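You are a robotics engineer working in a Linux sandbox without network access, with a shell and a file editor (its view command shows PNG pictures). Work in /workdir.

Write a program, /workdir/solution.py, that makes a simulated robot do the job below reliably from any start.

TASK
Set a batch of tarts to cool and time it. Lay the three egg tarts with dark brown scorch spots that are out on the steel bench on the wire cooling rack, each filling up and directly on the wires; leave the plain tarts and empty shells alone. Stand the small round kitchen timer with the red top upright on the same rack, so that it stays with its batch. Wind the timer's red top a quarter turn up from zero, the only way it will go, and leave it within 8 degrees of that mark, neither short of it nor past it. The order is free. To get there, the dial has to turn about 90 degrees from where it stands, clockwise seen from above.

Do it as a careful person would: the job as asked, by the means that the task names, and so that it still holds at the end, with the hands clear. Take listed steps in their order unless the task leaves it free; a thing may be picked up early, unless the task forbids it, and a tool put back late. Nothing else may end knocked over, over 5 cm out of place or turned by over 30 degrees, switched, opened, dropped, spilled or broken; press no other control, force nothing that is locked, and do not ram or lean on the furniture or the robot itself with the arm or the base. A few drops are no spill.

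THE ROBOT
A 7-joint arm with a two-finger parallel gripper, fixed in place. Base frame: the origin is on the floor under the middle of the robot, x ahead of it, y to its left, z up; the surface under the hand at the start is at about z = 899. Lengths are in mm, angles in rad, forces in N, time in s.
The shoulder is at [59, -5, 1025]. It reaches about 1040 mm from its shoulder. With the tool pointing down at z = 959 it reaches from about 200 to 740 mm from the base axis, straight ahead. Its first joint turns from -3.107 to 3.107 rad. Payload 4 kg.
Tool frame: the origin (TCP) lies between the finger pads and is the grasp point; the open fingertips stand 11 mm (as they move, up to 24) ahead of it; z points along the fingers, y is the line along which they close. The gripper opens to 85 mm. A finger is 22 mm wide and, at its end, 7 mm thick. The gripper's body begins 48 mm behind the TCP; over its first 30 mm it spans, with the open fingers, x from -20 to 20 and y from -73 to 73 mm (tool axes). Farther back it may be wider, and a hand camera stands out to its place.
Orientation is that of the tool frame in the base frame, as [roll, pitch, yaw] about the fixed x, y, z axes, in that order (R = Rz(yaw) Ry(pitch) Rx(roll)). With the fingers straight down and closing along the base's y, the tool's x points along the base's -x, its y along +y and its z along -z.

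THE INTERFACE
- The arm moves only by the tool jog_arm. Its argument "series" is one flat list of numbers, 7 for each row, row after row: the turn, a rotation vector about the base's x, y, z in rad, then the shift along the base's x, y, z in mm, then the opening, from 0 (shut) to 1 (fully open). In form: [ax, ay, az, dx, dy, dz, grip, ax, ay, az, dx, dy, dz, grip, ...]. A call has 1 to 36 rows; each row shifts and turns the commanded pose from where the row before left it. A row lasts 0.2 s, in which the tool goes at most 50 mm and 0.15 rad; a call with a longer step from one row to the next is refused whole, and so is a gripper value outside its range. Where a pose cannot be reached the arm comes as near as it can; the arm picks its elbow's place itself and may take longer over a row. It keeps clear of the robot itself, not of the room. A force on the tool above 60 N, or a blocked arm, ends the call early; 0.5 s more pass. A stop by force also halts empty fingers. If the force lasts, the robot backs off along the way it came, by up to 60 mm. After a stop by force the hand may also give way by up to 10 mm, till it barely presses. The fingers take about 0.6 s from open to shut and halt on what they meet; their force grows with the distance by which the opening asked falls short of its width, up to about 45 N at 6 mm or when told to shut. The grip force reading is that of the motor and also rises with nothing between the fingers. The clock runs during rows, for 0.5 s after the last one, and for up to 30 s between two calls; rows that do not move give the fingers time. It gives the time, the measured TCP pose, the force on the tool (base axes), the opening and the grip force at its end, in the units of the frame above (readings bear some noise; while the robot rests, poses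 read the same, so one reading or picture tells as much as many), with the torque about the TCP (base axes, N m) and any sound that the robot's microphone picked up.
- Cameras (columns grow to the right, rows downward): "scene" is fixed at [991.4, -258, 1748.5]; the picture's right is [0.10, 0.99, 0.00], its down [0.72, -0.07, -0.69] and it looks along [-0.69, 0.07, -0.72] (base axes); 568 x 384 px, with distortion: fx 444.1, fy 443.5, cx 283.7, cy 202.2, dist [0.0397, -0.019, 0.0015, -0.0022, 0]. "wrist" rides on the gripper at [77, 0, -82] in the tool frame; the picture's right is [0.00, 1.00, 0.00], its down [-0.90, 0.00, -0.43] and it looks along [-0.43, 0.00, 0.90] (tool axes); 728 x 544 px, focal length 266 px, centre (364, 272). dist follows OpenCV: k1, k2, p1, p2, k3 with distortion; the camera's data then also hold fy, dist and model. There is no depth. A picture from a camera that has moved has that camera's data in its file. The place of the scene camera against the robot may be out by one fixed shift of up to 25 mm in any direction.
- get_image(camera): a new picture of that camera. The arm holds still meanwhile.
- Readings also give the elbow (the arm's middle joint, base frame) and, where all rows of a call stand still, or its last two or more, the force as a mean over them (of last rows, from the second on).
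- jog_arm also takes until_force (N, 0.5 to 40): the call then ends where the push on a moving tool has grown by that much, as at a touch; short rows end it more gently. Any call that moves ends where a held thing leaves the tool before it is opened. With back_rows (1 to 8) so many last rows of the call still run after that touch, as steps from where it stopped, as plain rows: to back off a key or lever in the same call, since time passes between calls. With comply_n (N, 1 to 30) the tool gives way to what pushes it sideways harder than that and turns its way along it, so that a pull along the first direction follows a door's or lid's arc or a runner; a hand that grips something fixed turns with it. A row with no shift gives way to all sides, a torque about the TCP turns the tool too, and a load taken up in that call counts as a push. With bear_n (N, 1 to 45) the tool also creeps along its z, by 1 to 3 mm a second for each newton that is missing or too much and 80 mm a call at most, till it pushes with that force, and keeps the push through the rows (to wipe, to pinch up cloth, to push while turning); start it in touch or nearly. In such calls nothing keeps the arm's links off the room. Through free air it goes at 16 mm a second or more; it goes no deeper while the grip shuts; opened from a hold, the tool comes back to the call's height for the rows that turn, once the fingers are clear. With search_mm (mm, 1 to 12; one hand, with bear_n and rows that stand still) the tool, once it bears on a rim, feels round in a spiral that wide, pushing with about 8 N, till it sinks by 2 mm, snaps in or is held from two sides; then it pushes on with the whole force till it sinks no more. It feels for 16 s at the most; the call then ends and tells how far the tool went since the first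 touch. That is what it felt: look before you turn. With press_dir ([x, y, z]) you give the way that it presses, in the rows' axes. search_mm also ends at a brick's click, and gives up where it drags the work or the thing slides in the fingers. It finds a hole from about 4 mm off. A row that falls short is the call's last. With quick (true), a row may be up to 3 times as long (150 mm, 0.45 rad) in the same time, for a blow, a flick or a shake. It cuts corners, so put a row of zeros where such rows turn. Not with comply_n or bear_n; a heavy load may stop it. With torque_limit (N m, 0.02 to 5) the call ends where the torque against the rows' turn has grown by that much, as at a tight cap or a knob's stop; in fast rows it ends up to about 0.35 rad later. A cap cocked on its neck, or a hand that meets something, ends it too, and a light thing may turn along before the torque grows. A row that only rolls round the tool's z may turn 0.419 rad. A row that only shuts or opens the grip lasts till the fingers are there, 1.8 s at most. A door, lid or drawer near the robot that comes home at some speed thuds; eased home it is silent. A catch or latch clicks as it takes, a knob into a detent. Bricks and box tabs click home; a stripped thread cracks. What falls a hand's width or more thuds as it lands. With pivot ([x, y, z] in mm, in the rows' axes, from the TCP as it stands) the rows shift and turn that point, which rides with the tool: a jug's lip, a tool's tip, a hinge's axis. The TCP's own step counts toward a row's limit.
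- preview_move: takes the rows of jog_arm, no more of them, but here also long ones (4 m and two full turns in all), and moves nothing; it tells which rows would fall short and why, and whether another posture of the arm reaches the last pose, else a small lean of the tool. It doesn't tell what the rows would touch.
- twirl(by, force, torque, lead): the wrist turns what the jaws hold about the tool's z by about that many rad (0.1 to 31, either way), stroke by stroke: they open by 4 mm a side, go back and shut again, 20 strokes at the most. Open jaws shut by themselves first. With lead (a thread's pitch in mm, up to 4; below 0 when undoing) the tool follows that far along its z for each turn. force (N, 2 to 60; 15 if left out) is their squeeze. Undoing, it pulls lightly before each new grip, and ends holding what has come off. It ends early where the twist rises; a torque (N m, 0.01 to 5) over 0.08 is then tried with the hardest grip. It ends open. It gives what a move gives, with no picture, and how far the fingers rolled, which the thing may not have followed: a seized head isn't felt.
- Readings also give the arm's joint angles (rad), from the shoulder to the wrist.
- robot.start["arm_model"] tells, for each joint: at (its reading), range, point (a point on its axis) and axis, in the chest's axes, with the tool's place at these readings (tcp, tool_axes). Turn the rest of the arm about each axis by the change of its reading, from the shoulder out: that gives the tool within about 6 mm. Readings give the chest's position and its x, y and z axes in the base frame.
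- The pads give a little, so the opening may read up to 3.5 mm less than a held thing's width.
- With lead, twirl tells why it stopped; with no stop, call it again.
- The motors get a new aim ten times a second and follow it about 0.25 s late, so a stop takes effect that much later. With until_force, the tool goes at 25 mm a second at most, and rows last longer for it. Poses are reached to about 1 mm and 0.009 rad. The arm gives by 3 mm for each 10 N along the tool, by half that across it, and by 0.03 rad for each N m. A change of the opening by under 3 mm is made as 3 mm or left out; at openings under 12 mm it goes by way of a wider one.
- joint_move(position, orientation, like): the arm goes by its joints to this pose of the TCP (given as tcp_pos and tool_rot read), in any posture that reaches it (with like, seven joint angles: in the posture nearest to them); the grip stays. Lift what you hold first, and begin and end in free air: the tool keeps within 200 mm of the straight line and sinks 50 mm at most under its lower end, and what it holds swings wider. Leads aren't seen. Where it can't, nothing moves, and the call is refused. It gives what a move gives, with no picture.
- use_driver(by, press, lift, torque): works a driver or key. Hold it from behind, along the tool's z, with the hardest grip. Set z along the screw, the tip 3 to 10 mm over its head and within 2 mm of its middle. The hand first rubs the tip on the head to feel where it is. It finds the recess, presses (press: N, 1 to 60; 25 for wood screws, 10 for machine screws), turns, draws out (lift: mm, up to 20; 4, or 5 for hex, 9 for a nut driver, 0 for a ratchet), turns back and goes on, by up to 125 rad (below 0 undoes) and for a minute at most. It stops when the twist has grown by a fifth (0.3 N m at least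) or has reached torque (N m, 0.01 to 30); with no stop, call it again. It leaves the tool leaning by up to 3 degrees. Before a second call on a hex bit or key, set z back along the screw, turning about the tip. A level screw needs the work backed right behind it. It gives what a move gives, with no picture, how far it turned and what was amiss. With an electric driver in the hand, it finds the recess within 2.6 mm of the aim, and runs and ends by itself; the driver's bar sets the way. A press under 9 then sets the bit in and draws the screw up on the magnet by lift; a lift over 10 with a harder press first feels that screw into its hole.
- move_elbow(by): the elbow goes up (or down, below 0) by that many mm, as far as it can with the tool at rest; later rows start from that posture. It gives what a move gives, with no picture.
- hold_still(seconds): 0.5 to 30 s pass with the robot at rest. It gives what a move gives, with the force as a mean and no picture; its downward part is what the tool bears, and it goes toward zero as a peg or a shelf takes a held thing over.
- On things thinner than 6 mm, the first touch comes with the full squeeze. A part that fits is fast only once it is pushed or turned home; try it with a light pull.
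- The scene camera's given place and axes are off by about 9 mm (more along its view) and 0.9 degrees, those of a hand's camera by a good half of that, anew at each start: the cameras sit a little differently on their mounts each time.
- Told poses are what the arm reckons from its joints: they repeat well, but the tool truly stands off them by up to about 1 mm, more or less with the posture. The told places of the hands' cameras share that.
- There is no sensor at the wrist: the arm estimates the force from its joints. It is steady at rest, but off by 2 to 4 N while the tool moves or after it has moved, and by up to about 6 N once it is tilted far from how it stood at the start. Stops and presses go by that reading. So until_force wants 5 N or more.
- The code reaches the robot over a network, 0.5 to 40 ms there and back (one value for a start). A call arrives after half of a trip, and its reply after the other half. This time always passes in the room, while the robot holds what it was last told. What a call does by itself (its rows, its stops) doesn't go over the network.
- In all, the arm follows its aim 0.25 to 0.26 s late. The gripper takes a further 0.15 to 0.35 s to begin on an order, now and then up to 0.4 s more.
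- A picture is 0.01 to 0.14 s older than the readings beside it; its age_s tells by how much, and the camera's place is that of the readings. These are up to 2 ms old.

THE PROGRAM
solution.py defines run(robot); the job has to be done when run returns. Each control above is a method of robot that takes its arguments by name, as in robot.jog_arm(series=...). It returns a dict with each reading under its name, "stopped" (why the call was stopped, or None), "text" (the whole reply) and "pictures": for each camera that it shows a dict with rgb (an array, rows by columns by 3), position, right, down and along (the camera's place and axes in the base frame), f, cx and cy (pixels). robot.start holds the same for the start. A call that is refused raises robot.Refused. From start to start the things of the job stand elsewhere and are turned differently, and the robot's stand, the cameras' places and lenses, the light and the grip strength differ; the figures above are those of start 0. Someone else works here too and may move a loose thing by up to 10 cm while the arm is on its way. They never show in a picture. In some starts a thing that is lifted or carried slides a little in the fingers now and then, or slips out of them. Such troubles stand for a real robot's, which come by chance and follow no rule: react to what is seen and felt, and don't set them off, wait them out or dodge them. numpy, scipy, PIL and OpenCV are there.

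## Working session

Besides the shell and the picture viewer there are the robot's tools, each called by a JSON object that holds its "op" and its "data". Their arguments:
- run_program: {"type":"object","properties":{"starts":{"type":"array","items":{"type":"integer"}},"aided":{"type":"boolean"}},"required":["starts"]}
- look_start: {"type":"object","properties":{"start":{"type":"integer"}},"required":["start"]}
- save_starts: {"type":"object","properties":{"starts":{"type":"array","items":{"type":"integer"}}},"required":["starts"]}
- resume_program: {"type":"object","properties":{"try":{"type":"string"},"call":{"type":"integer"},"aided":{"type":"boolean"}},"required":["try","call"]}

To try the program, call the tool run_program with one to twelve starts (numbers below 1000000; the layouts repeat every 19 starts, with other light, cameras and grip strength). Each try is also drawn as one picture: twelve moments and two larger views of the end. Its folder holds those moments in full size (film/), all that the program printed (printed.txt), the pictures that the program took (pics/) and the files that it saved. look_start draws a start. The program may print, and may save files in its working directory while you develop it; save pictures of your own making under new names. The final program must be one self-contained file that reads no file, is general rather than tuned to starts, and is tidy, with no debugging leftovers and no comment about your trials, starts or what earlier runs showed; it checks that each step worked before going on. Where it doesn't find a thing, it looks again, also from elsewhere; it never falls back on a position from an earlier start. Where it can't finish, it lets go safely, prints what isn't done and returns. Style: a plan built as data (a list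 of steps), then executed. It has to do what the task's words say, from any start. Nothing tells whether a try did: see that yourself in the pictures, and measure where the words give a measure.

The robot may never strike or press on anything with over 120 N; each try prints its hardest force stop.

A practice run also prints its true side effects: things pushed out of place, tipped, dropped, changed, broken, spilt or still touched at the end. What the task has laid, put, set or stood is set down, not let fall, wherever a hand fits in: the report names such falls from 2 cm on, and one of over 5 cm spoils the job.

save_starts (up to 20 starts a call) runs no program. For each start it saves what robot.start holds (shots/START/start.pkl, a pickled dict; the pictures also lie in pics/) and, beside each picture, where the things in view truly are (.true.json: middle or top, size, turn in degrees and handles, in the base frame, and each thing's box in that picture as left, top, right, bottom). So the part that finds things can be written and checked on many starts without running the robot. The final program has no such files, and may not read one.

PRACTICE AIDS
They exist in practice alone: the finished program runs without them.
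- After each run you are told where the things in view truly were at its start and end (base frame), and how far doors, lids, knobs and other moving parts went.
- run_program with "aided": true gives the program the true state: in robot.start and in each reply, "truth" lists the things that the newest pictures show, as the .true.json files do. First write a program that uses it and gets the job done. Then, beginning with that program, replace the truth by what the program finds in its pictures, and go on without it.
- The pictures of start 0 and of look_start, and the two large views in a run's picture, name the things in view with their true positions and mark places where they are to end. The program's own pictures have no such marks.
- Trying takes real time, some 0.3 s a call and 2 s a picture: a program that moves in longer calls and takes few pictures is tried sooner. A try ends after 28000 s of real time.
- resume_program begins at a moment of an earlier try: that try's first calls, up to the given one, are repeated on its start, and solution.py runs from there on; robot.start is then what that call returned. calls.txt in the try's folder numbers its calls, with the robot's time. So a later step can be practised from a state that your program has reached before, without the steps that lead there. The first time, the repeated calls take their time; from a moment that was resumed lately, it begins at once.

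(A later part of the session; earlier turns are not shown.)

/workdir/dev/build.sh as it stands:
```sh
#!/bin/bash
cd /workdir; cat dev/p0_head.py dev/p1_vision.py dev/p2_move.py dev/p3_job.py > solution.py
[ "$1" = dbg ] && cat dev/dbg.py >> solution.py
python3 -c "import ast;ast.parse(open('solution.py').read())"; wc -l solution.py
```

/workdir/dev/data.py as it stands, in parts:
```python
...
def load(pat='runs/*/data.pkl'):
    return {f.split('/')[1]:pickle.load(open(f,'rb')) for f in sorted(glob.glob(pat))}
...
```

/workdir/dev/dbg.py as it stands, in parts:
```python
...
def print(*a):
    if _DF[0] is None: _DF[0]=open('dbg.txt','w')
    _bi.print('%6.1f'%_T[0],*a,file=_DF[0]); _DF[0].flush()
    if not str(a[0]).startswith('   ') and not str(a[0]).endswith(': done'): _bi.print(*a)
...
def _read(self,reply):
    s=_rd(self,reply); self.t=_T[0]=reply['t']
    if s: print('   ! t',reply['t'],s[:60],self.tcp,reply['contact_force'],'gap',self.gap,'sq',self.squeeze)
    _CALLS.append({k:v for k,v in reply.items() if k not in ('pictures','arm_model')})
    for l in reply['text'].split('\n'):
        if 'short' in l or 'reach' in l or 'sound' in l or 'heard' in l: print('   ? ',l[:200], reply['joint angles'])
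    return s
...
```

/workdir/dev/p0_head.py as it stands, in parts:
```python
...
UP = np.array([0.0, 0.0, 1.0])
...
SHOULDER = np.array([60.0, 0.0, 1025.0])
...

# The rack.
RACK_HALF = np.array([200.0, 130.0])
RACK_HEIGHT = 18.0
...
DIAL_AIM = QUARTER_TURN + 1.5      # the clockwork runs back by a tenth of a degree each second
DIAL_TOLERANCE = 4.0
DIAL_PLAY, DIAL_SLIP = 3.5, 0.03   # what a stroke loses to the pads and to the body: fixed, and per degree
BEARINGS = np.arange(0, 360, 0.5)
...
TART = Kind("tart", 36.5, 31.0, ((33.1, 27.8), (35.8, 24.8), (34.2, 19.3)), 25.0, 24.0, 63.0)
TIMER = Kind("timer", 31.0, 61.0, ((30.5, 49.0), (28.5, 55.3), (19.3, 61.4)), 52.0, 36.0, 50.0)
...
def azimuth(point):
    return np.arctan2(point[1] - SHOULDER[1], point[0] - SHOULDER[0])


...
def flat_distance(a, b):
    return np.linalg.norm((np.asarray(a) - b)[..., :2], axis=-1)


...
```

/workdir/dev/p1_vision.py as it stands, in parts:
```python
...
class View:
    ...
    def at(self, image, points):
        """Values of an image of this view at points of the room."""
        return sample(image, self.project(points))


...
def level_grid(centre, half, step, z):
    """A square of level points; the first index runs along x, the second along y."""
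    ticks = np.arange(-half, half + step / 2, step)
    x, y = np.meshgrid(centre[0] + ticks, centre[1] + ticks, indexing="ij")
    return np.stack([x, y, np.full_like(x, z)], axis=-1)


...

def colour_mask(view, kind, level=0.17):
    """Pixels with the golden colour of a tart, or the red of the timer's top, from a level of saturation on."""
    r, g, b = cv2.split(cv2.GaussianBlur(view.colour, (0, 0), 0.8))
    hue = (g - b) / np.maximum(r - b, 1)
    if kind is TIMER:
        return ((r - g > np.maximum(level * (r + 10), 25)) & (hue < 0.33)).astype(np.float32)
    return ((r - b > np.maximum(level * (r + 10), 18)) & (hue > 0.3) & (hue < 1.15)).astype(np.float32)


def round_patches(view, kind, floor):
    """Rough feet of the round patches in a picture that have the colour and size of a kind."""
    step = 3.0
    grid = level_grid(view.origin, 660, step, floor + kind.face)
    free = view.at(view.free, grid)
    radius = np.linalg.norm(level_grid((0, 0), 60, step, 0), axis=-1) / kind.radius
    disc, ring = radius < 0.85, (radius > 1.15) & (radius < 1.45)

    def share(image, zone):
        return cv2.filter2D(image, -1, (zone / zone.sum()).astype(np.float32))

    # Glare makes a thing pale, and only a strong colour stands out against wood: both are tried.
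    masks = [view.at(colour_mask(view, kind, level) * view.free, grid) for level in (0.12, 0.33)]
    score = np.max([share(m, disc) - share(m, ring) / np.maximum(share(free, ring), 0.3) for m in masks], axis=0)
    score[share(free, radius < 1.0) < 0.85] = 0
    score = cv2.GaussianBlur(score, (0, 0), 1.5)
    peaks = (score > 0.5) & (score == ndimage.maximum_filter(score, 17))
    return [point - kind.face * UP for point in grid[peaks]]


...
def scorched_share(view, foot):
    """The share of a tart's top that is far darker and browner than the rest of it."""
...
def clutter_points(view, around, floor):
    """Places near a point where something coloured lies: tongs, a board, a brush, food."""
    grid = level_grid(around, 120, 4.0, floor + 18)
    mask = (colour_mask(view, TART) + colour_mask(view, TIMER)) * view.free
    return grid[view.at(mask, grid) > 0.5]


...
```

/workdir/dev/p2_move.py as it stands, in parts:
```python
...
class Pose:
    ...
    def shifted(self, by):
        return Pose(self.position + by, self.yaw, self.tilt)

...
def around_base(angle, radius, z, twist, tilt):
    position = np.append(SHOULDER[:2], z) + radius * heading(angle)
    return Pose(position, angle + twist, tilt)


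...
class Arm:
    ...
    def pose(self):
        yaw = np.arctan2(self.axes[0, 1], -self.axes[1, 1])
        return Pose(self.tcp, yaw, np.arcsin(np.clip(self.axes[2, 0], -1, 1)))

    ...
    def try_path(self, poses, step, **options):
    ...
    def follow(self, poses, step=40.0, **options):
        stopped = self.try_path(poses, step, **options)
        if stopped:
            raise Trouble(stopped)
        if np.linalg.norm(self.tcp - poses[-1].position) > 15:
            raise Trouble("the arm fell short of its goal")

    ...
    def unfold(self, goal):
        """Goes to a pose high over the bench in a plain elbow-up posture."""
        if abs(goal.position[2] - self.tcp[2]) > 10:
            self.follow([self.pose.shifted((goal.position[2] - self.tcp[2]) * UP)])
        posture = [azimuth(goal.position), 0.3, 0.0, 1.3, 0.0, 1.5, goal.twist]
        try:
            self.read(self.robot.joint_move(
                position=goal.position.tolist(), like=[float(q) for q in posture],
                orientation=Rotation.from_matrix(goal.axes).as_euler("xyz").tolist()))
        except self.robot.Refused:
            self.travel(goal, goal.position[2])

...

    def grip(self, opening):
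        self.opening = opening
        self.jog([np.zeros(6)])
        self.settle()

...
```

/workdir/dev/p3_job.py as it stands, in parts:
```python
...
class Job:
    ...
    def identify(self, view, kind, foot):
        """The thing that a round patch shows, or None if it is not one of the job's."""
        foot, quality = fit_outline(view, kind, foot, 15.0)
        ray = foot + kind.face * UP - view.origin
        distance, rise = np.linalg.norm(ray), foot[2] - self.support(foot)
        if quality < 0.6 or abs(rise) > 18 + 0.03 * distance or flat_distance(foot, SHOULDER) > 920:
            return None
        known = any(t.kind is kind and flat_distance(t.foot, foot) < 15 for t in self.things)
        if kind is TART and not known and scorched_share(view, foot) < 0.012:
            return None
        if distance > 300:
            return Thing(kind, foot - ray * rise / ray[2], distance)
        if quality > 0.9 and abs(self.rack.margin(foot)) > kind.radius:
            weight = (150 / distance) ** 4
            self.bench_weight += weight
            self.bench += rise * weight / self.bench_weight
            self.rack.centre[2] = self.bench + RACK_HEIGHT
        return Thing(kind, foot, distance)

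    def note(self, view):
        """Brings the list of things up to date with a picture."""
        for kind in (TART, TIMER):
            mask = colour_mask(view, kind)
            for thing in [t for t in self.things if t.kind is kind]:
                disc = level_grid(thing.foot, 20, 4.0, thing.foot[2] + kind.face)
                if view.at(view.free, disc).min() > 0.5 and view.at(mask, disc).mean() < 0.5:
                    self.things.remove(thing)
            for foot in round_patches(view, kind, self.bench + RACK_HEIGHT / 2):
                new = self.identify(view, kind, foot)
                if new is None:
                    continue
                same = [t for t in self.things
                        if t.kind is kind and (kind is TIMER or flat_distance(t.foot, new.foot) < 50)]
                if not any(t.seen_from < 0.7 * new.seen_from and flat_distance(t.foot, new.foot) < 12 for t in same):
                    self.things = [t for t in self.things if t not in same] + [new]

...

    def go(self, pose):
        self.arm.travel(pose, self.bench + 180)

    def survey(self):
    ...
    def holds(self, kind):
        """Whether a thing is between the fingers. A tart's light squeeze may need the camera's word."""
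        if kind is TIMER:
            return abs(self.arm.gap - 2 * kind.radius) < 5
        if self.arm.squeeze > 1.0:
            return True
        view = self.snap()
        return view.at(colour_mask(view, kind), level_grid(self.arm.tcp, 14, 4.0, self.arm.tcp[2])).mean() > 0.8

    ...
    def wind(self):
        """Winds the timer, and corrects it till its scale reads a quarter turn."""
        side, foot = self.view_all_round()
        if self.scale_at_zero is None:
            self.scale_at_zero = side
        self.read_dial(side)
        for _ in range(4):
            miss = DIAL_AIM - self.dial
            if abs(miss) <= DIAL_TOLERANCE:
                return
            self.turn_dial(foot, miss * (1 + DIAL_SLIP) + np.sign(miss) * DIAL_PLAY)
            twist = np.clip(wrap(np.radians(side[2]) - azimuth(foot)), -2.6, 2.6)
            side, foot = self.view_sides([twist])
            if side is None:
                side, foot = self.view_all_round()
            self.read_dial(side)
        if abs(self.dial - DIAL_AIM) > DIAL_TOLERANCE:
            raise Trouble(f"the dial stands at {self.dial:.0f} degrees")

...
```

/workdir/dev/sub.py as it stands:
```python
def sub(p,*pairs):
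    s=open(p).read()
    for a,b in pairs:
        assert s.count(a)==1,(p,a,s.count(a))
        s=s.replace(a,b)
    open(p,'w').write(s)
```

View /tmp/m1.png

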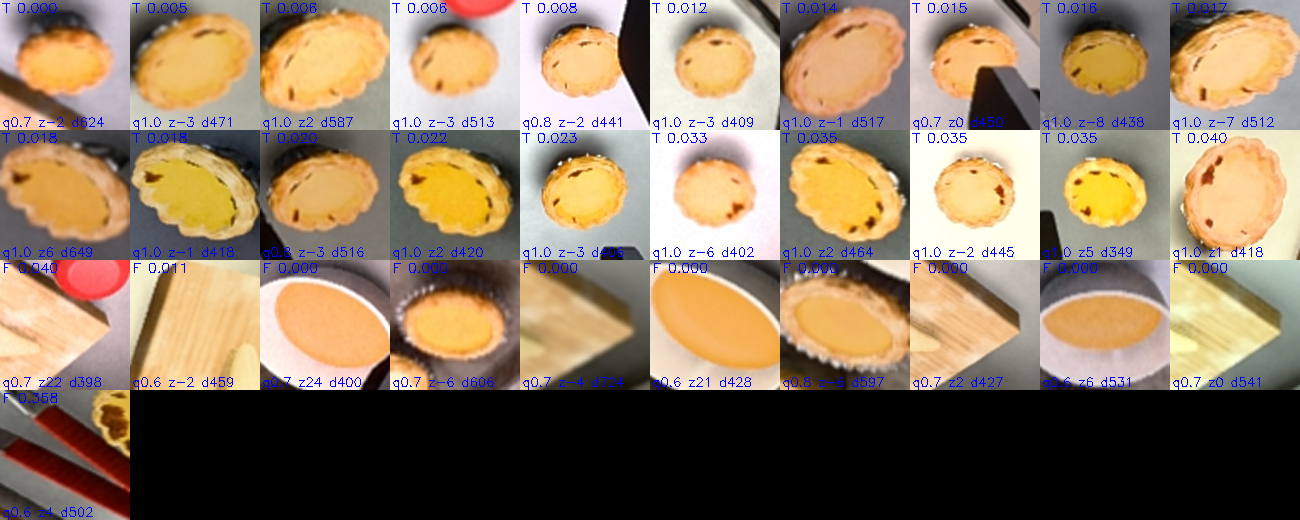

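```bash
cd /workdir && python3 - <<'EOF'
import sys; sys.path.insert(0,'dev')
from sub import sub
sub('dev/p0_head.py',("DIAL_PLAY, DIAL_SLIP = 3.5, 0.03   # what","DIAL_RUN_BACK = 1.5                # between a reading and the end of the next stroke\nDIAL_PLAY, DIAL_SLIP = 1.0, 0.035  # what"),
("# The rack.\n","# Levels of saturation: glare makes a thing pale, and only a strong colour stands out against wood.\nPALE, PLAIN, STRONG = 0.11, 0.17, 0.33\n\n# The rack.\n"))
sub('dev/p1_vision.py',("level=0.17","level=PLAIN"),("    # Glare makes a thing pale, and only a strong colour stands out against wood: both are tried.\n",""),("in (0.12, 0.33)","in (PALE, STRONG)"),
("    mask = (colour_mask(view, TART) + colour_mask(view, TIMER)) * view.free\n","    mask = (colour_mask(view, TART, STRONG) + colour_mask(view, TIMER)) * view.free\n"))
sub('dev/p3_job.py',
('''        if quality < 0.6 or abs(rise) > 18 + 0.03 * distance or flat_distance(foot, SHOULDER) > 920:
            return None
        known = any(t.kind is kind and flat_distance(t.foot, foot) < 15 for t in self.things)
        if kind is TART and not known and scorched_share(view, foot) < 0.012:
            return None
''','''        known = any(t.kind is kind and flat_distance(t.foot, foot) < 15 for t in self.things)
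        least_quality, least_scorch = (0.6, 0.003) if known else (0.78, 0.012)
        if quality < least_quality or abs(rise) > 18 + 0.03 * distance or flat_distance(foot, SHOULDER) > 920:
            return None
        if kind is TART and scorched_share(view, foot) < least_scorch:
            return None
'''),
("            mask = colour_mask(view, kind)\n            for thing in","            mask = colour_mask(view, kind, PALE)\n            for thing in"),
("view.at(colour_mask(view, kind), level_grid(self.arm.tcp, 14, 4.0, self.arm.tcp[2])).mean() > 0.8","view.at(colour_mask(view, kind, PALE), level_grid(view.tcp, 14, 4.0, view.tcp[2])).mean() > 0.8"),
('''            miss = DIAL_AIM - self.dial
            if abs(miss) <= DIAL_TOLERANCE:
                return
''','''            if abs(self.dial - DIAL_AIM) <= DIAL_TOLERANCE:
                return
            miss = DIAL_AIM - max(0.0, self.dial - DIAL_RUN_BACK)
'''))
EOF
dev/build.sh dbg
```

```text
1201 solution.py
```

{"op": "run_program", "data": {"starts": [46,50,51,52,53,54,55,56]}}

```text
start 46: the program ran to its end; ended at 209 s after 132 calls; force stops 0; side effects: none; picture: runs/032_start46/film.png
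truly, at the start (base frame, mm): portuguese egg tart middle [152.0, -617.0, 914.0], turned -143.0 degrees; cooling rack top [342.0, -268.0, 917.0], turned -135.0 degrees; portuguese egg tart middle [20.0, -667.0, 914.0], turned -67.0 degrees; portuguese egg tart middle [651.0, -188.0, 914.0], turned 72.0 degrees; kitchen timer middle [544.0, 6.0, 916.0], turned 95.0 degrees; dial middle [544.0, 6.0, 946.0], turned to 0.0 degrees (shut 0.0, open 355.0); cooling rack middle [342.0, -268.0, 908.0], turned -135.0 degrees; fork-crimped curry puff middle [700.0, -361.0, 931.0], turned -136.0 degrees; pastry brush middle [475.0, -471.0, 906.0], turned -136.0 degrees; floured pastry board middle [699.0, -362.0, 910.0], turned -136.0 degrees; pastry tool drawer middle [606.0, -155.0, 756.0], slid to 0.0 (shut 0.0, open 350.0); egg wash bowl middle [585.0, -525.0, 922.0], turned -136.0 degrees; mini oven timer dial middle [848.0, -202.0, 992.0], turned to 0.0 degrees (shut 0.0, open 270.0)
truly, at the end (base frame, mm): portuguese egg tart middle [299.0, -392.0, 932.0], turned -126.0 degrees; cooling rack top [342.0, -268.0, 917.0], turned -135.0 degrees; portuguese egg tart middle [218.0, -335.0, 932.0], turned -85.0 degrees; portuguese egg tart middle [467.0, -226.0, 932.0], turned 76.0 degrees; kitchen timer middle [382.0, -306.0, 934.0], turned 98.0 degrees; dial middle [382.0, -306.0, 964.0], turned to 88.4 degrees (shut 0.0, open 355.0); cooling rack middle [342.0, -268.0, 908.0], turned -135.0 degrees; pastry brush middle [475.0, -471.0, 906.0], turned -136.0 degrees; egg wash bowl middle [585.0, -525.0, 922.0], turned -136.0 degrees; fork-crimped curry puff middle [700.0, -361.0, 931.0], turned -136.0 degrees
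truly, parts that move: dial turns from 0 (shut) to 355 (open) degrees: 0 at the start, 0 to 89.6 on the way, 88.4 at the end; pastry tool drawer slides from 0 (shut) to 350 (open) mm: 0 at the start, 0 to 0 on the way, 0 at the end; mini oven timer dial turns from 0 (shut) to 270 (open) degrees: 0 at the start, 0 to 0 on the way, 0 at the end; kitchen scale tare button slides from 0 (shut) to 2 (open) mm: -0 at the start, -0 to -0 on the way, -0 at the end; mini oven door turns from 0 (shut) to 88 (open) degrees: -0 at the start, -0 to -0 on the way, -0 at the end
put a timer on the rack: the timer has moved
Done; the dial reads 88 degrees.
J |q3| 0.86 |q5| 2.26 q6 0.26..1.92 |q7| 2.66 q4 2.39

start 50: the program ran to its end; ended at 206 s after 120 calls; force stops 0; side effects: none; picture: runs/032_start50/film.png
truly, at the start (base frame, mm): portuguese egg tart middle [539.0, -364.0, 915.0], turned 34.0 degrees; cooling rack top [491.0, -23.0, 918.0], turned -88.0 degrees; portuguese egg tart middle [497.0, -529.0, 915.0], turned -165.0 degrees; portuguese egg tart middle [369.0, 468.0, 915.0], turned 163.0 degrees; kitchen timer middle [540.0, 535.0, 917.0], turned 135.0 degrees; dial middle [540.0, 535.0, 947.0], turned to 0.0 degrees (shut 0.0, open 355.0); cooling rack middle [491.0, -23.0, 909.0], turned -88.0 degrees; pastry brush middle [696.0, 6.0, 907.0], turned -88.0 degrees; tongs middle [681.0, -333.0, 915.0], turned -88.0 degrees; kitchen scale tare button middle [761.0, -180.0, 919.0], slid to -0.0 (shut 0.0, open 2.0); kitchen scale middle [845.0, -122.0, 909.0], turned -88.0 degrees; egg wash bowl middle [809.0, 52.0, 923.0], turned -88.0 degrees
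truly, at the end (base frame, mm): portuguese egg tart middle [549.0, -142.0, 933.0], turned 17.0 degrees; cooling rack top [492.0, -23.0, 918.0], turned -88.0 degrees; portuguese egg tart middle [542.0, 93.0, 933.0], turned -141.0 degrees; portuguese egg tart middle [444.0, 36.0, 933.0], turned 172.0 degrees; kitchen timer middle [545.0, -24.0, 935.0], turned 124.0 degrees; dial middle [545.0, -24.0, 965.0], turned to 87.9 degrees (shut 0.0, open 355.0); cooling rack middle [492.0, -23.0, 909.0], turned -88.0 degrees; pastry brush middle [696.0, 6.0, 907.0], turned -88.0 degrees; kitchen scale tare button middle [761.0, -180.0, 919.0], slid to -0.0 (shut 0.0, open 2.0); egg wash bowl middle [809.0, 52.0, 923.0], turned -88.0 degrees
truly, parts that move: dial turns from 0 (shut) to 355 (open) degrees: 0 at the start, 0 to 89 on the way, 87.9 at the end; kitchen scale tare button slides from 0 (shut) to 2 (open) mm: -0 at the start, -0 to -0 on the way, -0 at the end; mini oven temperature dial turns from 0 (shut) to 270 (open) degrees: 0 at the start, 0 to 0 on the way, 0 at the end; stationery drawer slides from 0 (shut) to 350 (open) mm: 0 at the start, 0 to 0 on the way, 0 at the end; mini oven timer dial turns from 0 (shut) to 270 (open) degrees: 0 at the start, 0 to 0 on the way, 0 at the end; mini oven door turns from 0 (shut) to 88 (open) degrees: -0 at the start, -0 to -0 on the way, -0 at the end
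Done; the dial reads 88 degrees.
J |q3| 1.01 |q5| 0.54 q6 0.48..1.92 |q7| 2.29 q4 1.97

start 51: the program ran to its end; ended at 198 s after 120 calls; force stops 0; side effects: none; picture: runs/032_start51/film.png
truly, at the start (base frame, mm): portuguese egg tart middle [413.0, -343.0, 908.0], turned 110.0 degrees; cooling rack top [519.0, -74.0, 910.0], turned 90.0 degrees; portuguese egg tart middle [445.0, -577.0, 908.0], turned 66.0 degrees; portuguese egg tart middle [523.0, 294.0, 908.0], turned 1.0 degrees; kitchen timer middle [607.0, 247.0, 909.0], turned 1.0 degrees; dial middle [607.0, 247.0, 940.0], turned to 0.0 degrees (shut 0.0, open 355.0); cooling rack middle [519.0, -74.0, 901.0], turned 90.0 degrees; pastry brush middle [727.0, -90.0, 899.0], turned -93.0 degrees; fork-crimped curry puff middle [815.0, 145.0, 925.0], turned -93.0 degrees; floured pastry board middle [815.0, 143.0, 903.0], turned -93.0 degrees; egg wash bowl middle [844.0, -53.0, 915.0], turned -93.0 degrees
truly, at the end (base frame, mm): portuguese egg tart middle [571.0, -193.0, 926.0], turned 93.0 degrees; cooling rack top [519.0, -74.0, 910.0], turned 90.0 degrees; portuguese egg tart middle [472.0, -137.0, 926.0], turned 65.0 degrees; portuguese egg tart middle [571.0, 46.0, 926.0], turned 41.0 degrees; kitchen timer middle [569.0, -74.0, 927.0], turned -9.0 degrees; dial middle [569.0, -74.0, 958.0], turned to 89.6 degrees (shut 0.0, open 355.0); cooling rack middle [519.0, -74.0, 901.0], turned 90.0 degrees; pastry brush middle [727.0, -90.0, 899.0], turned -93.0 degrees; egg wash bowl middle [844.0, -53.0, 915.0], turned -93.0 degrees; kitchen scale tare button middle [776.0, -280.0, 911.0], slid to -0.0 (shut 0.0, open 2.0); fork-crimped curry puff middle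 [815.0, 145.0, 925.0], turned -93.0 degrees
truly, parts that move: dial turns from 0 (shut) to 355 (open) degrees: 0 at the start, 0 to 90.8 on the way, 89.6 at the end; mini oven temperature dial turns from 0 (shut) to 270 (open) degrees: 0 at the start, 0 to 0 on the way, 0 at the end; stationery drawer slides from 0 (shut) to 350 (open) mm: 0 at the start, 0 to 0 on the way, 0 at the end; kitchen scale tare button slides from 0 (shut) to 2 (open) mm: -0 at the start, -0 to -0 on the way, -0 at the end; pastry tool drawer slides from 0 (shut) to 350 (open) mm: 0 at the start, 0 to 0 on the way, 0 at the end; mini oven door turns from 0 (shut) to 88 (open) degrees: -0 at the start, -0 to -0 on the way, -0 at the end
Done; the dial reads 90 degrees.
J |q3| 0.78 |q5| 0.45 q6 0.63..1.91 |q7| 2.16 q4 2.00

start 52: the program ran to its end; ended at 184 s after 122 calls; force stops 0; side effects: none; picture: runs/032_start52/film.png
truly, at the start (base frame, mm): portuguese egg tart middle [404.0, -349.0, 918.0], turned -92.0 degrees; cooling rack top [405.0, -57.0, 920.0], turned -94.0 degrees; portuguese egg tart middle [355.0, -509.0, 918.0], turned 170.0 degrees; portuguese egg tart middle [351.0, 284.0, 918.0], turned 19.0 degrees; kitchen timer middle [531.0, 235.0, 920.0], turned -3.0 degrees; dial middle [531.0, 235.0, 950.0], turned to 0.0 degrees (shut 0.0, open 355.0); cooling rack middle [405.0, -57.0, 911.0], turned -94.0 degrees; pastry brush middle [611.0, -48.0, 909.0], turned -94.0 degrees
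truly, at the end (base frame, mm): portuguese egg tart middle [450.0, -180.0, 936.0], turned -109.0 degrees; cooling rack top [405.0, -57.0, 920.0], turned -94.0 degrees; portuguese egg tart middle [352.0, -117.0, 936.0], turned 147.0 degrees; portuguese egg tart middle [467.0, 55.0, 936.0], turned 17.0 degrees; kitchen timer middle [460.0, -63.0, 938.0], turned -43.0 degrees; dial middle [460.0, -63.0, 968.0], turned to 90.0 degrees (shut 0.0, open 355.0); cooling rack middle [405.0, -57.0, 911.0], turned -94.0 degrees; pastry brush middle [611.0, -48.0, 909.0], turned -94.0 degrees; kitchen scale tare button middle [657.0, -240.0, 921.0], slid to -0.0 (shut 0.0, open 2.0); egg wash bowl middle [728.0, -14.0, 925.0], turned -94.0 degrees
truly, parts that move: dial turns from 0 (shut) to 355 (open) degrees: 0 at the start, 0 to 91.2 on the way, 90 at the end; mini oven timer dial turns from 0 (shut) to 270 (open) degrees: 0 at the start, 0 to 0 on the way, 0 at the end; kitchen scale tare button slides from 0 (shut) to 2 (open) mm: -0 at the start, -0 to -0 on the way, -0 at the end; stationery drawer slides from 0 (shut) to 350 (open) mm: 0 at the start, 0 to 0 on the way, 0 at the end
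Done; the dial reads 90 degrees.
J |q3| 0.78 |q5| 1.10 q6 0.58..1.91 |q7| 2.27 q4 2.25

start 53: the program ran to its end; ended at 207 s after 134 calls; force stops 0; side effects: none; picture: runs/032_start53/film.png
truly, at the start (base frame, mm): portuguese egg tart middle [39.0, -636.0, 915.0], turned 155.0 degrees; cooling rack top [324.0, -361.0, 918.0], turned -134.0 degrees; portuguese egg tart middle [205.0, -614.0, 915.0], turned -170.0 degrees; portuguese egg tart middle [484.0, -40.0, 915.0], turned 140.0 degrees; kitchen timer middle [699.0, -165.0, 917.0], turned 66.0 degrees; dial middle [699.0, -165.0, 947.0], turned to 0.0 degrees (shut 0.0, open 355.0); cooling rack middle [324.0, -361.0, 909.0], turned -134.0 degrees; pastry brush middle [487.0, -488.0, 906.0], turned -134.0 degrees; stationery drawer middle [220.0, -522.0, 757.0], slid to 0.0 (shut 0.0, open 350.0)
truly, at the end (base frame, mm): portuguese egg tart middle [202.0, -430.0, 933.0], turned 127.0 degrees; cooling rack top [324.0, -361.0, 917.0], turned -134.0 degrees; portuguese egg tart middle [282.0, -484.0, 933.0], turned 171.0 degrees; portuguese egg tart middle [447.0, -314.0, 933.0], turned 149.0 degrees; kitchen timer middle [364.0, -399.0, 935.0], turned 38.0 degrees; dial middle [364.0, -399.0, 965.0], turned to 90.0 degrees (shut 0.0, open 355.0); cooling rack middle [324.0, -361.0, 908.0], turned -134.0 degrees; pastry brush middle [487.0, -488.0, 906.0], turned -134.0 degrees; kitchen scale tare button middle [398.0, -664.0, 919.0], slid to -0.0 (shut 0.0, open 2.0); egg wash bowl middle [599.0, -538.0, 923.0], turned -134.0 degrees
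truly, parts that move: dial turns from 0 (shut) to 355 (open) degrees: 0 at the start, 0 to 91.1 on the way, 90 at the end; stationery drawer slides from 0 (shut) to 350 (open) mm: 0 at the start, 0 to 0 on the way, 0 at the end; mini oven temperature dial turns from 0 (shut) to 270 (open) degrees: 0 at the start, 0 to 0 on the way, 0 at the end; mini oven timer dial turns from 0 (shut) to 270 (open) degrees: 0 at the start, 0 to 0 on the way, 0 at the end; kitchen scale tare button slides from 0 (shut) to 2 (open) mm: -0 at the start, -0 to -0 on the way, -0 at the end; four-tart box lid turns from 0 (shut) to 115 (open) degrees: 103.6 at the start, 103.6 to 103.6 on the way, 103.6 at the end; mini oven door turns from 0 (shut) to 88 (open) degrees: -0 at the start, -0 to -0 on the way, -0 at the end
put a tart on the rack: the tart has moved
Done; the dial reads 90 degrees.
J |q3| 1.20 |q5| 1.01 q6 -0.21..1.92 |q7| 2.29 q4 2.29

start 54: the program ran to its end; ended at 209 s after 125 calls; force stops 0; side effects: none; picture: runs/032_start54/film.png
truly, at the start (base frame, mm): portuguese egg tart middle [29.0, -681.0, 912.0], turned 82.0 degrees; cooling rack top [279.0, -316.0, 915.0], turned -113.0 degrees; portuguese egg tart middle [75.0, -568.0, 912.0], turned 172.0 degrees; portuguese egg tart middle [478.0, 22.0, 912.0], turned 165.0 degrees; kitchen timer middle [712.0, -88.0, 914.0], turned 42.0 degrees; dial middle [712.0, -88.0, 945.0], turned to 0.0 degrees (shut 0.0, open 355.0); pastry tool drawer middle [560.0, -69.0, 755.0], slid to 0.0 (shut 0.0, open 350.0); mini oven temperature dial middle [806.0, -80.0, 1090.0], turned to 0.0 degrees (shut 0.0, open 270.0); mini oven timer dial middle [806.0, -80.0, 991.0], turned to 0.0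 degrees (shut 0.0, open 270.0); cooling rack middle [279.0, -316.0, 906.0], turned -113.0 degrees; fork-crimped curry puff middle [732.0, -298.0, 930.0], turned -128.0 degrees; floured pastry board middle [730.0, -299.0, 908.0], turned -128.0 degrees
truly, at the end (base frame, mm): portuguese egg tart middle [213.0, -361.0, 930.0], turned 68.0 degrees; cooling rack top [279.0, -316.0, 915.0], turned -113.0 degrees; portuguese egg tart middle [283.0, -449.0, 930.0], turned 147.0 degrees; portuguese egg tart middle [374.0, -232.0, 930.0], turned 166.0 degrees; kitchen timer middle [328.0, -341.0, 932.0], turned -6.0 degrees; dial middle [328.0, -341.0, 963.0], turned to 90.2 degrees (shut 0.0, open 355.0); cooling rack middle [279.0, -316.0, 906.0], turned -113.0 degrees; pastry brush middle [524.0, -439.0, 904.0], turned -128.0 degrees; kitchen scale tare button middle [454.0, -623.0, 916.0], slid to -0.0 (shut 0.0, open 2.0)
truly, parts that move: dial turns from 0 (shut) to 355 (open) degrees: 0 at the start, 0 to 91.1 on the way, 90.2 at the end; pastry tool drawer slides from 0 (shut) to 350 (open) mm: 0 at the start, 0 to 0 on the way, 0 at the end; mini oven temperature dial turns from 0 (shut) to 270 (open) degrees: 0 at the start, 0 to 0 on the way, 0 at the end; mini oven timer dial turns from 0 (shut) to 270 (open) degrees: 0 at the start, 0 to 0 on the way, 0 at the end; kitchen scale tare button slides from 0 (shut) to 2 (open) mm: -0 at the start, -0 to -0 on the way, -0 at the end; stationery drawer slides from 0 (shut) to 350 (open) mm: 0 at the start, 0 to 0 on the way, 0 at the end; mini oven door turns from 0 (shut) to 88 (open) degrees: -0 at the start, -0 to -0 on the way, -0 at the end
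Done; the dial reads 90 degrees.
J |q3| 1.74 |q5| 1.48 q6 0.45..1.91 |q7| 2.24 q4 2.35

start 55: the program ran to its end; ended at 194 s after 120 calls; force stops 0; side effects: none; picture: runs/032_start55/film.png
truly, at the start (base frame, mm): portuguese egg tart middle [387.0, -410.0, 911.0], turned 177.0 degrees; cooling rack top [525.0, -78.0, 914.0], turned -96.0 degrees; portuguese egg tart middle [407.0, -568.0, 911.0], turned -36.0 degrees; portuguese egg tart middle [453.0, 258.0, 911.0], turned 86.0 degrees; kitchen timer middle [453.0, 364.0, 913.0], turned 176.0 degrees; dial middle [453.0, 364.0, 943.0], turned to 0.0 degrees (shut 0.0, open 355.0); cooling rack middle [525.0, -78.0, 905.0], turned -96.0 degrees
truly, at the end (base frame, mm): portuguese egg tart middle [567.0, -202.0, 929.0], turned 162.0 degrees; cooling rack top [525.0, -78.0, 914.0], turned -96.0 degrees; portuguese egg tart middle [474.0, -136.0, 929.0], turned -50.0 degrees; portuguese egg tart middle [591.0, 34.0, 929.0], turned 141.0 degrees; kitchen timer middle [579.0, -83.0, 931.0], turned 167.0 degrees; dial middle [579.0, -83.0, 961.0], turned to 88.1 degrees (shut 0.0, open 355.0); cooling rack middle [525.0, -78.0, 905.0], turned -96.0 degrees; pastry brush middle [731.0, -76.0, 903.0], turned -96.0 degrees; kitchen scale tare button middle [772.0, -268.0, 915.0], slid to -0.0 (shut 0.0, open 2.0); egg wash bowl middle [849.0, -44.0, 919.0], turned -96.0 degrees
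truly, parts that move: dial turns from 0 (shut) to 355 (open) degrees: 0 at the start, 0 to 89.7 on the way, 88.1 at the end; mini oven temperature dial turns from 0 (shut) to 270 (open) degrees: 0 at the start, 0 to 0 on the way, 0 at the end; mini oven timer dial turns from 0 (shut) to 270 (open) degrees: 0 at the start, 0 to 0 on the way, 0 at the end; pastry tool drawer slides from 0 (shut) to 350 (open) mm: 0 at the start, 0 to 0 on the way, 0 at the end; kitchen scale tare button slides from 0 (shut) to 2 (open) mm: -0 at the start, -0 to -0 on the way, -0 at the end; stationery drawer slides from 0 (shut) to 350 (open) mm: 0 at the start, 0 to 0 on the way, 0 at the end; four-tart box lid turns from 0 (shut) to 115 (open) degrees: 88.3 at the start, 88.3 to 88.3 on the way, 88.3 at the end; mini oven door turns from 0 (shut) to 88 (open) degrees: -0 at the start, -0 to -0 on the way, -0 at the end
Done; the dial reads 88 degrees.
J |q3| 0.95 |q5| 0.53 q6 0.66..1.91 |q7| 2.30 q4 1.98

start 56: the program ran to its end; ended at 206 s after 120 calls; force stops 0; side effects: none; picture: runs/032_start56/film.png
truly, at the start (base frame, mm): portuguese egg tart middle [33.0, -655.0, 910.0], turned -131.0 degrees; cooling rack top [341.0, -352.0, 913.0], turned 46.0 degrees; portuguese egg tart middle [198.0, -673.0, 910.0], turned 118.0 degrees; portuguese egg tart middle [645.0, -53.0, 910.0], turned 46.0 degrees; kitchen timer middle [703.0, -289.0, 912.0], turned -172.0 degrees; dial middle [703.0, -289.0, 942.0], turned to 0.0 degrees (shut 0.0, open 355.0); cooling rack middle [341.0, -352.0, 904.0], turned 46.0 degrees
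truly, at the end (base frame, mm): portuguese egg tart middle [462.0, -302.0, 928.0], turned -148.0 degrees; cooling rack top [341.0, -352.0, 913.0], turned 46.0 degrees; portuguese egg tart middle [302.0, -474.0, 928.0], turned 120.0 degrees; portuguese egg tart middle [351.0, -273.0, 928.0], turned 51.0 degrees; kitchen timer middle [381.0, -386.0, 930.0], turned 168.0 degrees; dial middle [381.0, -386.0, 960.0], turned to 90.6 degrees (shut 0.0, open 355.0); cooling rack middle [341.0, -352.0, 904.0], turned 46.0 degrees; pastry brush middle [521.0, -560.0, 902.0], turned -139.0 degrees
truly, parts that move: dial turns from 0 (shut) to 355 (open) degrees: 0 at the start, 0 to 92.4 on the way, 90.6 at the end; stationery drawer slides from 0 (shut) to 350 (open) mm: 0 at the start, 0 to 0 on the way, 0 at the end; kitchen scale tare button slides from 0 (shut) to 2 (open) mm: -0 at the start, -0 to -0 on the way, -0 at the end; four-tart box lid turns from 0 (shut) to 115 (open) degrees: 98 at the start, 98 to 98 on the way, 98 at the end; mini oven temperature dial turns from 0 (shut) to 270 (open) degrees: 0 at the start, 0 to 0 on the way, 0 at the end; mini oven timer dial turns from 0 (shut) to 270 (open) degrees: 0 at the start, 0 to 0 on the way, 0 at the end; mini oven door turns from 0 (shut) to 88 (open) degrees: -0 at the start, -0 to -0 on the way, -0 at the end
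Done; the dial reads 91 degrees.
J |q3| 1.32 |q5| 1.87 q6 -0.32..1.92 |q7| 2.27 q4 2.29
```

```bash
cd /workdir && python3 - <<'EOF'
import pickle,numpy as np
from scipy.spatial.transform import Rotation as R
np.set_printoptions(precision=2,suppress=True,linewidth=170)
for s in (46,53,54,56):
    C=pickle.load(open(f'runs/032_start{s}/calls.pkl','rb')); print(s)
    for c in C[3:]:
        q=np.array(c['joint angles'])
        if q[5]<0.3 or abs(q[4])>1.45:
            A=R.from_euler('xyz',c['tool_rot']).as_matrix()
            print('  ',c['t'],np.round(c['tcp_pos']),'yaw %.0f tilt %.0f'%(np.degrees(np.arctan2(A[0,1],-A[1,1])),np.degrees(np.arcsin(A[2,0]))),q,c['finger_gap'])
EOF
grep -E "line_up|has moved" runs/032_start46/dbg.txt runs/032_start53/dbg.txt | cut -c14-200 | grep -B1 -A1 "has moved"
```

```text
46
   53.8 [ 465. -223.  961.] yaw -44 tilt 45 [ 0.1   0.19  0.45  2.36  2.05  0.26 -2.43] 63.5
   55.6 [ 466. -223.  939.] yaw -44 tilt 45 [-0.01  0.26  0.32  2.39  2.26  0.33 -2.66] 63.5
   56.7 [ 466. -223.  939.] yaw -44 tilt 45 [-0.01  0.26  0.32  2.39  2.26  0.33 -2.66] 85.3
   57.4 [ 466. -223.  939.] yaw -44 tilt 45 [-0.01  0.26  0.32  2.39  2.26  0.33 -2.66] 85.3
53
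   154.3 [ 363. -396.  976.] yaw -68 tilt 45 [ 0.15  0.34  1.11  2.25  0.99 -0.06 -1.38] 61.6
   156.2 [ 362. -398.  956.] yaw -68 tilt 45 [ 0.17  0.46  1.2   2.29  1.01 -0.2  -1.44] 61.6
   158.2 [ 362. -398.  956.] yaw -68 tilt 45 [ 0.17  0.46  1.2   2.29  1.01 -0.21 -1.44] 85.2
   158.9 [ 362. -398.  956.] yaw -68 tilt 45 [ 0.17  0.46  1.2   2.29  1.01 -0.21 -1.44] 85.2
54
   151.9 [ 326. -340.  951.] yaw -82 tilt 45 [-0.01  0.24  0.57  2.35  1.48  0.45 -2.24] 61.2
   153.1 [ 326. -340.  951.] yaw -82 tilt 45 [-0.01  0.24  0.57  2.35  1.48  0.45 -2.24] 85.0
   153.8 [ 326. -340.  952.] yaw -82 tilt 45 [-0.01  0.24  0.57  2.35  1.48  0.45 -2.24] 85.0
56
   40.1 [ 177. -647.  952.] yaw -48 tilt 45 [-1.23  0.67  0.64  1.66 -1.46  0.92  1.82] 85.2
   42.4 [ 198. -671.  921.] yaw -48 tilt 45 [-1.22  0.76  0.61  1.6  -1.52  0.88  1.83] 85.2
   43.7 [ 198. -671.  923.] yaw -48 tilt 45 [-1.22  0.76  0.61  1.6  -1.52  0.88  1.83] 64.4
   44.4 [ 198. -672.  922.] yaw -48 tilt 45 [-1.22  0.76  0.61  1.6  -1.52  0.88  1.83] 64.4
   45.1 [ 198. -671.  924.] yaw -48 tilt 45 [-1.22  0.76  0.61  1.6  -1.51  0.88  1.82] 64.0
   47.7 [ 198. -672.  925.] yaw -48 tilt 45 [-1.22  0.76  0.61  1.6  -1.51  0.88  1.82] 64.0
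   52.3 [ 300. -471.  960.] yaw -48 tilt 45 [-0.8   0.34  0.6   2.18 -1.72  0.51  2.01] 64.0
   54.2 [ 300. -472.  939.] yaw -48 tilt 45 [-0.81  0.4   0.61  2.21 -1.87  0.58  2.15] 64.0
   55.5 [ 300. -473.  938.] yaw -48 tilt 45 [-0.81  0.4   0.61  2.21 -1.87  0.58  2.16] 84.8
   56.3 [ 300. -473.  938.] yaw -48 tilt 45 [-0.81  0.4   0.61  2.21 -1.87  0.58  2.16] 84.8
   85.7 [ 378. -384.  971.] yaw -65 tilt 45 [ 0.28  0.43  1.27  2.27  1.29 -0.18 -1.7 ] 61.6
   87.8 [ 379. -384.  951.] yaw -65 tilt 45 [ 0.26  0.55  1.32  2.29  1.16 -0.32 -1.61] 61.6
   89.0 [ 379. -384.  951.] yaw -65 tilt 45 [ 0.26  0.55  1.32  2.29  1.16 -0.32 -1.61] 85.2
   89.7 [ 379. -384.  951.] yaw -65 tilt 45 [ 0.26  0.55  1.32  2.29  1.16 -0.32 -1.61] 85.2
t46/dbg.txt:  71.0    . line_up (timer[542.3  10.  898.3]) -> (timer[545.1   6.6 900.6], P[545.1   6.6 936.6] y-46 t0 s0) bench 899.6
t46/dbg.txt:  74.7 put a timer on the rack: the timer has moved
t46/dbg.txt:  81.6    . line_up (timer[529.5 -77.8 900.9]) -> (timer[528.3 -78.6 900.5], P[528.3 -78.6 936.5] y-46 t0 s0) bench 900.1
--
t53/dbg.txt:  66.4    . line_up (tart[486.3 -43.3 901.7]) -> (tart[485.3 -43.  898.8], P[485.3 -43.  923. ] y-44 t0 s0) bench 900.0
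t53/dbg.txt:  70.2 put a tart on the rack: the tart has moved
t53/dbg.txt:  77.2    . line_up (tart[ 519.  -107.2  898.3]) -> (tart[ 519.  -106.3  898.5], P[ 519.  -106.3  922.5] y-44 t0 s0) bench 899.3
```

View /workdir/runs/032_start56/film.png

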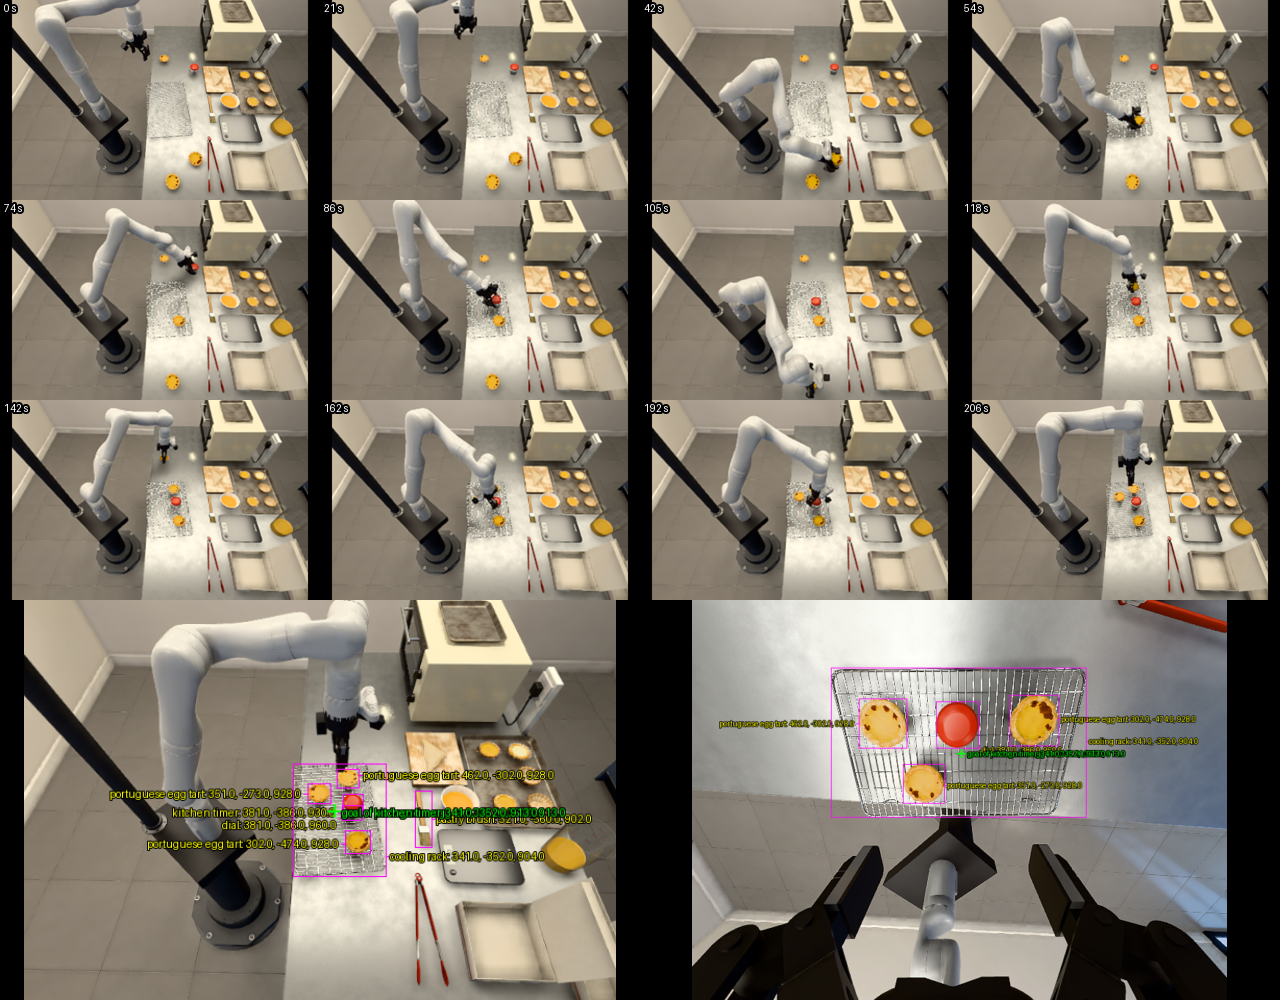

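```bash
cd /workdir && python3 - <<'EOF'
import sys,pickle; sys.path.insert(0,'dev')
from sub import sub
st=pickle.load(open('shots/0/start.pkl','rb')); m=st['arm_model']
print([j['range'] for j in m['joints']] if 'joints' in m else m)
sub('dev/p0_head.py',("DIAL_PLAY, DIAL_SLIP = 1.0, 0.035 ","DIAL_PLAY, DIAL_SLIP = 1.5, 0.04  "))
sub('dev/p2_move.py',('''    def grip(self, opening):''','''    def unflip(self, safe_z):
        """Turns back a wrist that has flipped. That takes least room with the hand stretched out."""
        if self.joints[5] < 0:
            self.try_path([self.pose.shifted(max(0.0, safe_z - 150 - self.tcp[2]) * UP),
                           around_base(azimuth(self.tcp), 620, safe_z, 0.0, 1.13)], 40.0)
            self.unfold(self.pose)
            self.follow([around_base(azimuth(self.tcp), 450, safe_z - 100, 0.0, 0.0)])

    def grip(self, opening):'''),
("posture = [azimuth(goal.position), 0.3","posture = [-azimuth(goal.position), 0.3"))
sub('dev/p3_job.py',("    def go(self, pose):\n","    def go(self, pose):\n        self.arm.unflip(self.bench + 400)\n"))
C=pickle.load(open('runs/032_start56/calls.pkl','rb'))
for c in C[:8]+C[-2:]: print(c['tcp_pos'],c['tool_rot'],c['joint angles'],c['elbow'])
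EOF
```

```text
{'at': [-0.26232, 0.2227, 0.35029, 1.30376, -0.07557, 1.62804, -2.5419], 'range': [[-3.05433, 3.05433], [-2.19911, 2.19911], [-3.05433, 3.05433], [0.03491, 2.53073], [-3.05433, 3.05433], [-2.04204, 2.04204], [-3.05433, 3.05433]], 'point': [[60.0, 0.0, -128.4], [58.6, -5.2, 0.0], [101.8, -23.4, 205.2], [150.3, -30.2, 409.9], [325.7, -142.5, 421.3], [413.0, -202.1, 427.4], [413.1, -202.0, 259.9]], 'axis': [[0.0, 0.0, 1.0], [0.2592, 0.9658, 0.0], [-0.2133, 0.0573, -0.9753], [0.5668, 0.8204, -0.0758], [-0.8239, 0.5639, -0.0572], [0.5648, 0.8252, -0.0004], [0.0002, 0.0004, 1.0]], 'slides': [False, False, False, False, False, False, False], 'tcp': [413.1, -202.1, 117.9], 'tool_axes': [[-1.0, 0.0005, 0.0002], [0.0005, 1.0, -0.0004], [-0.0002, -0.0004, -1.0]]}
[355.7, -122.4, 1184.5] [3.141, 0.0, -3.141] [-0.161, 0.016, 0.243, 1.401, -0.003, 1.726, -2.74] [67.1, -7.0, 1444.8]
[355.6, -122.1, 1198.8] [3.141, 0.0, -3.141] [-0.161, 0.023, 0.244, 1.347, -0.005, 1.773, -2.738] [70.0, -6.8, 1445.0]
[306.8, 352.1, 1199.3] [3.141, -0.201, 2.533] [0.672, 0.326, -0.237, 1.002, -0.129, 1.834, 1.602] [167.7, 79.0, 1424.0]
[306.2, 352.3, 1198.6] [3.141, -0.201, 2.533] [0.672, 0.326, -0.237, 1.004, -0.129, 1.831, 1.6] [167.7, 79.0, 1424.0]
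[449.7, 181.2, 1198.8] [-3.142, -0.201, 2.002] [0.288, 0.312, -0.003, 1.011, -0.206, 1.841, 1.66] [186.0, 32.0, 1424.9]
[488.6, -37.4, 1198.6] [-3.138, -0.199, 1.482] [-0.124, 0.312, 0.176, 1.012, -0.26, 1.855, 1.705] [189.1, -21.9, 1425.0]
[411.8, -246.7, 1198.9] [-3.141, -0.203, 0.958] [-0.511, 0.318, 0.405, 1.023, -0.333, 1.869, 1.768] [174.0, -71.3, 1424.1]
[242.1, -389.4, 1198.8] [3.14, -0.195, 0.442] [-0.899, 0.333, 0.625, 1.028, -0.396, 1.89, 1.827] [142.8, -114.2, 1421.1]
[385.5, -332.8, 1000.2] [3.136, 0.122, 1.429] [-0.859, 0.37, -0.176, 1.566, 0.18, 1.148, 2.058] [155.0, -118.0, 1418.1]
[342.8, -348.4, 1188.9] [3.14, 0.0, -0.759] [-0.737, 0.349, 0.267, 0.976, -0.091, 1.826, 0.204] [164.2, -102.0, 1419.9]
```

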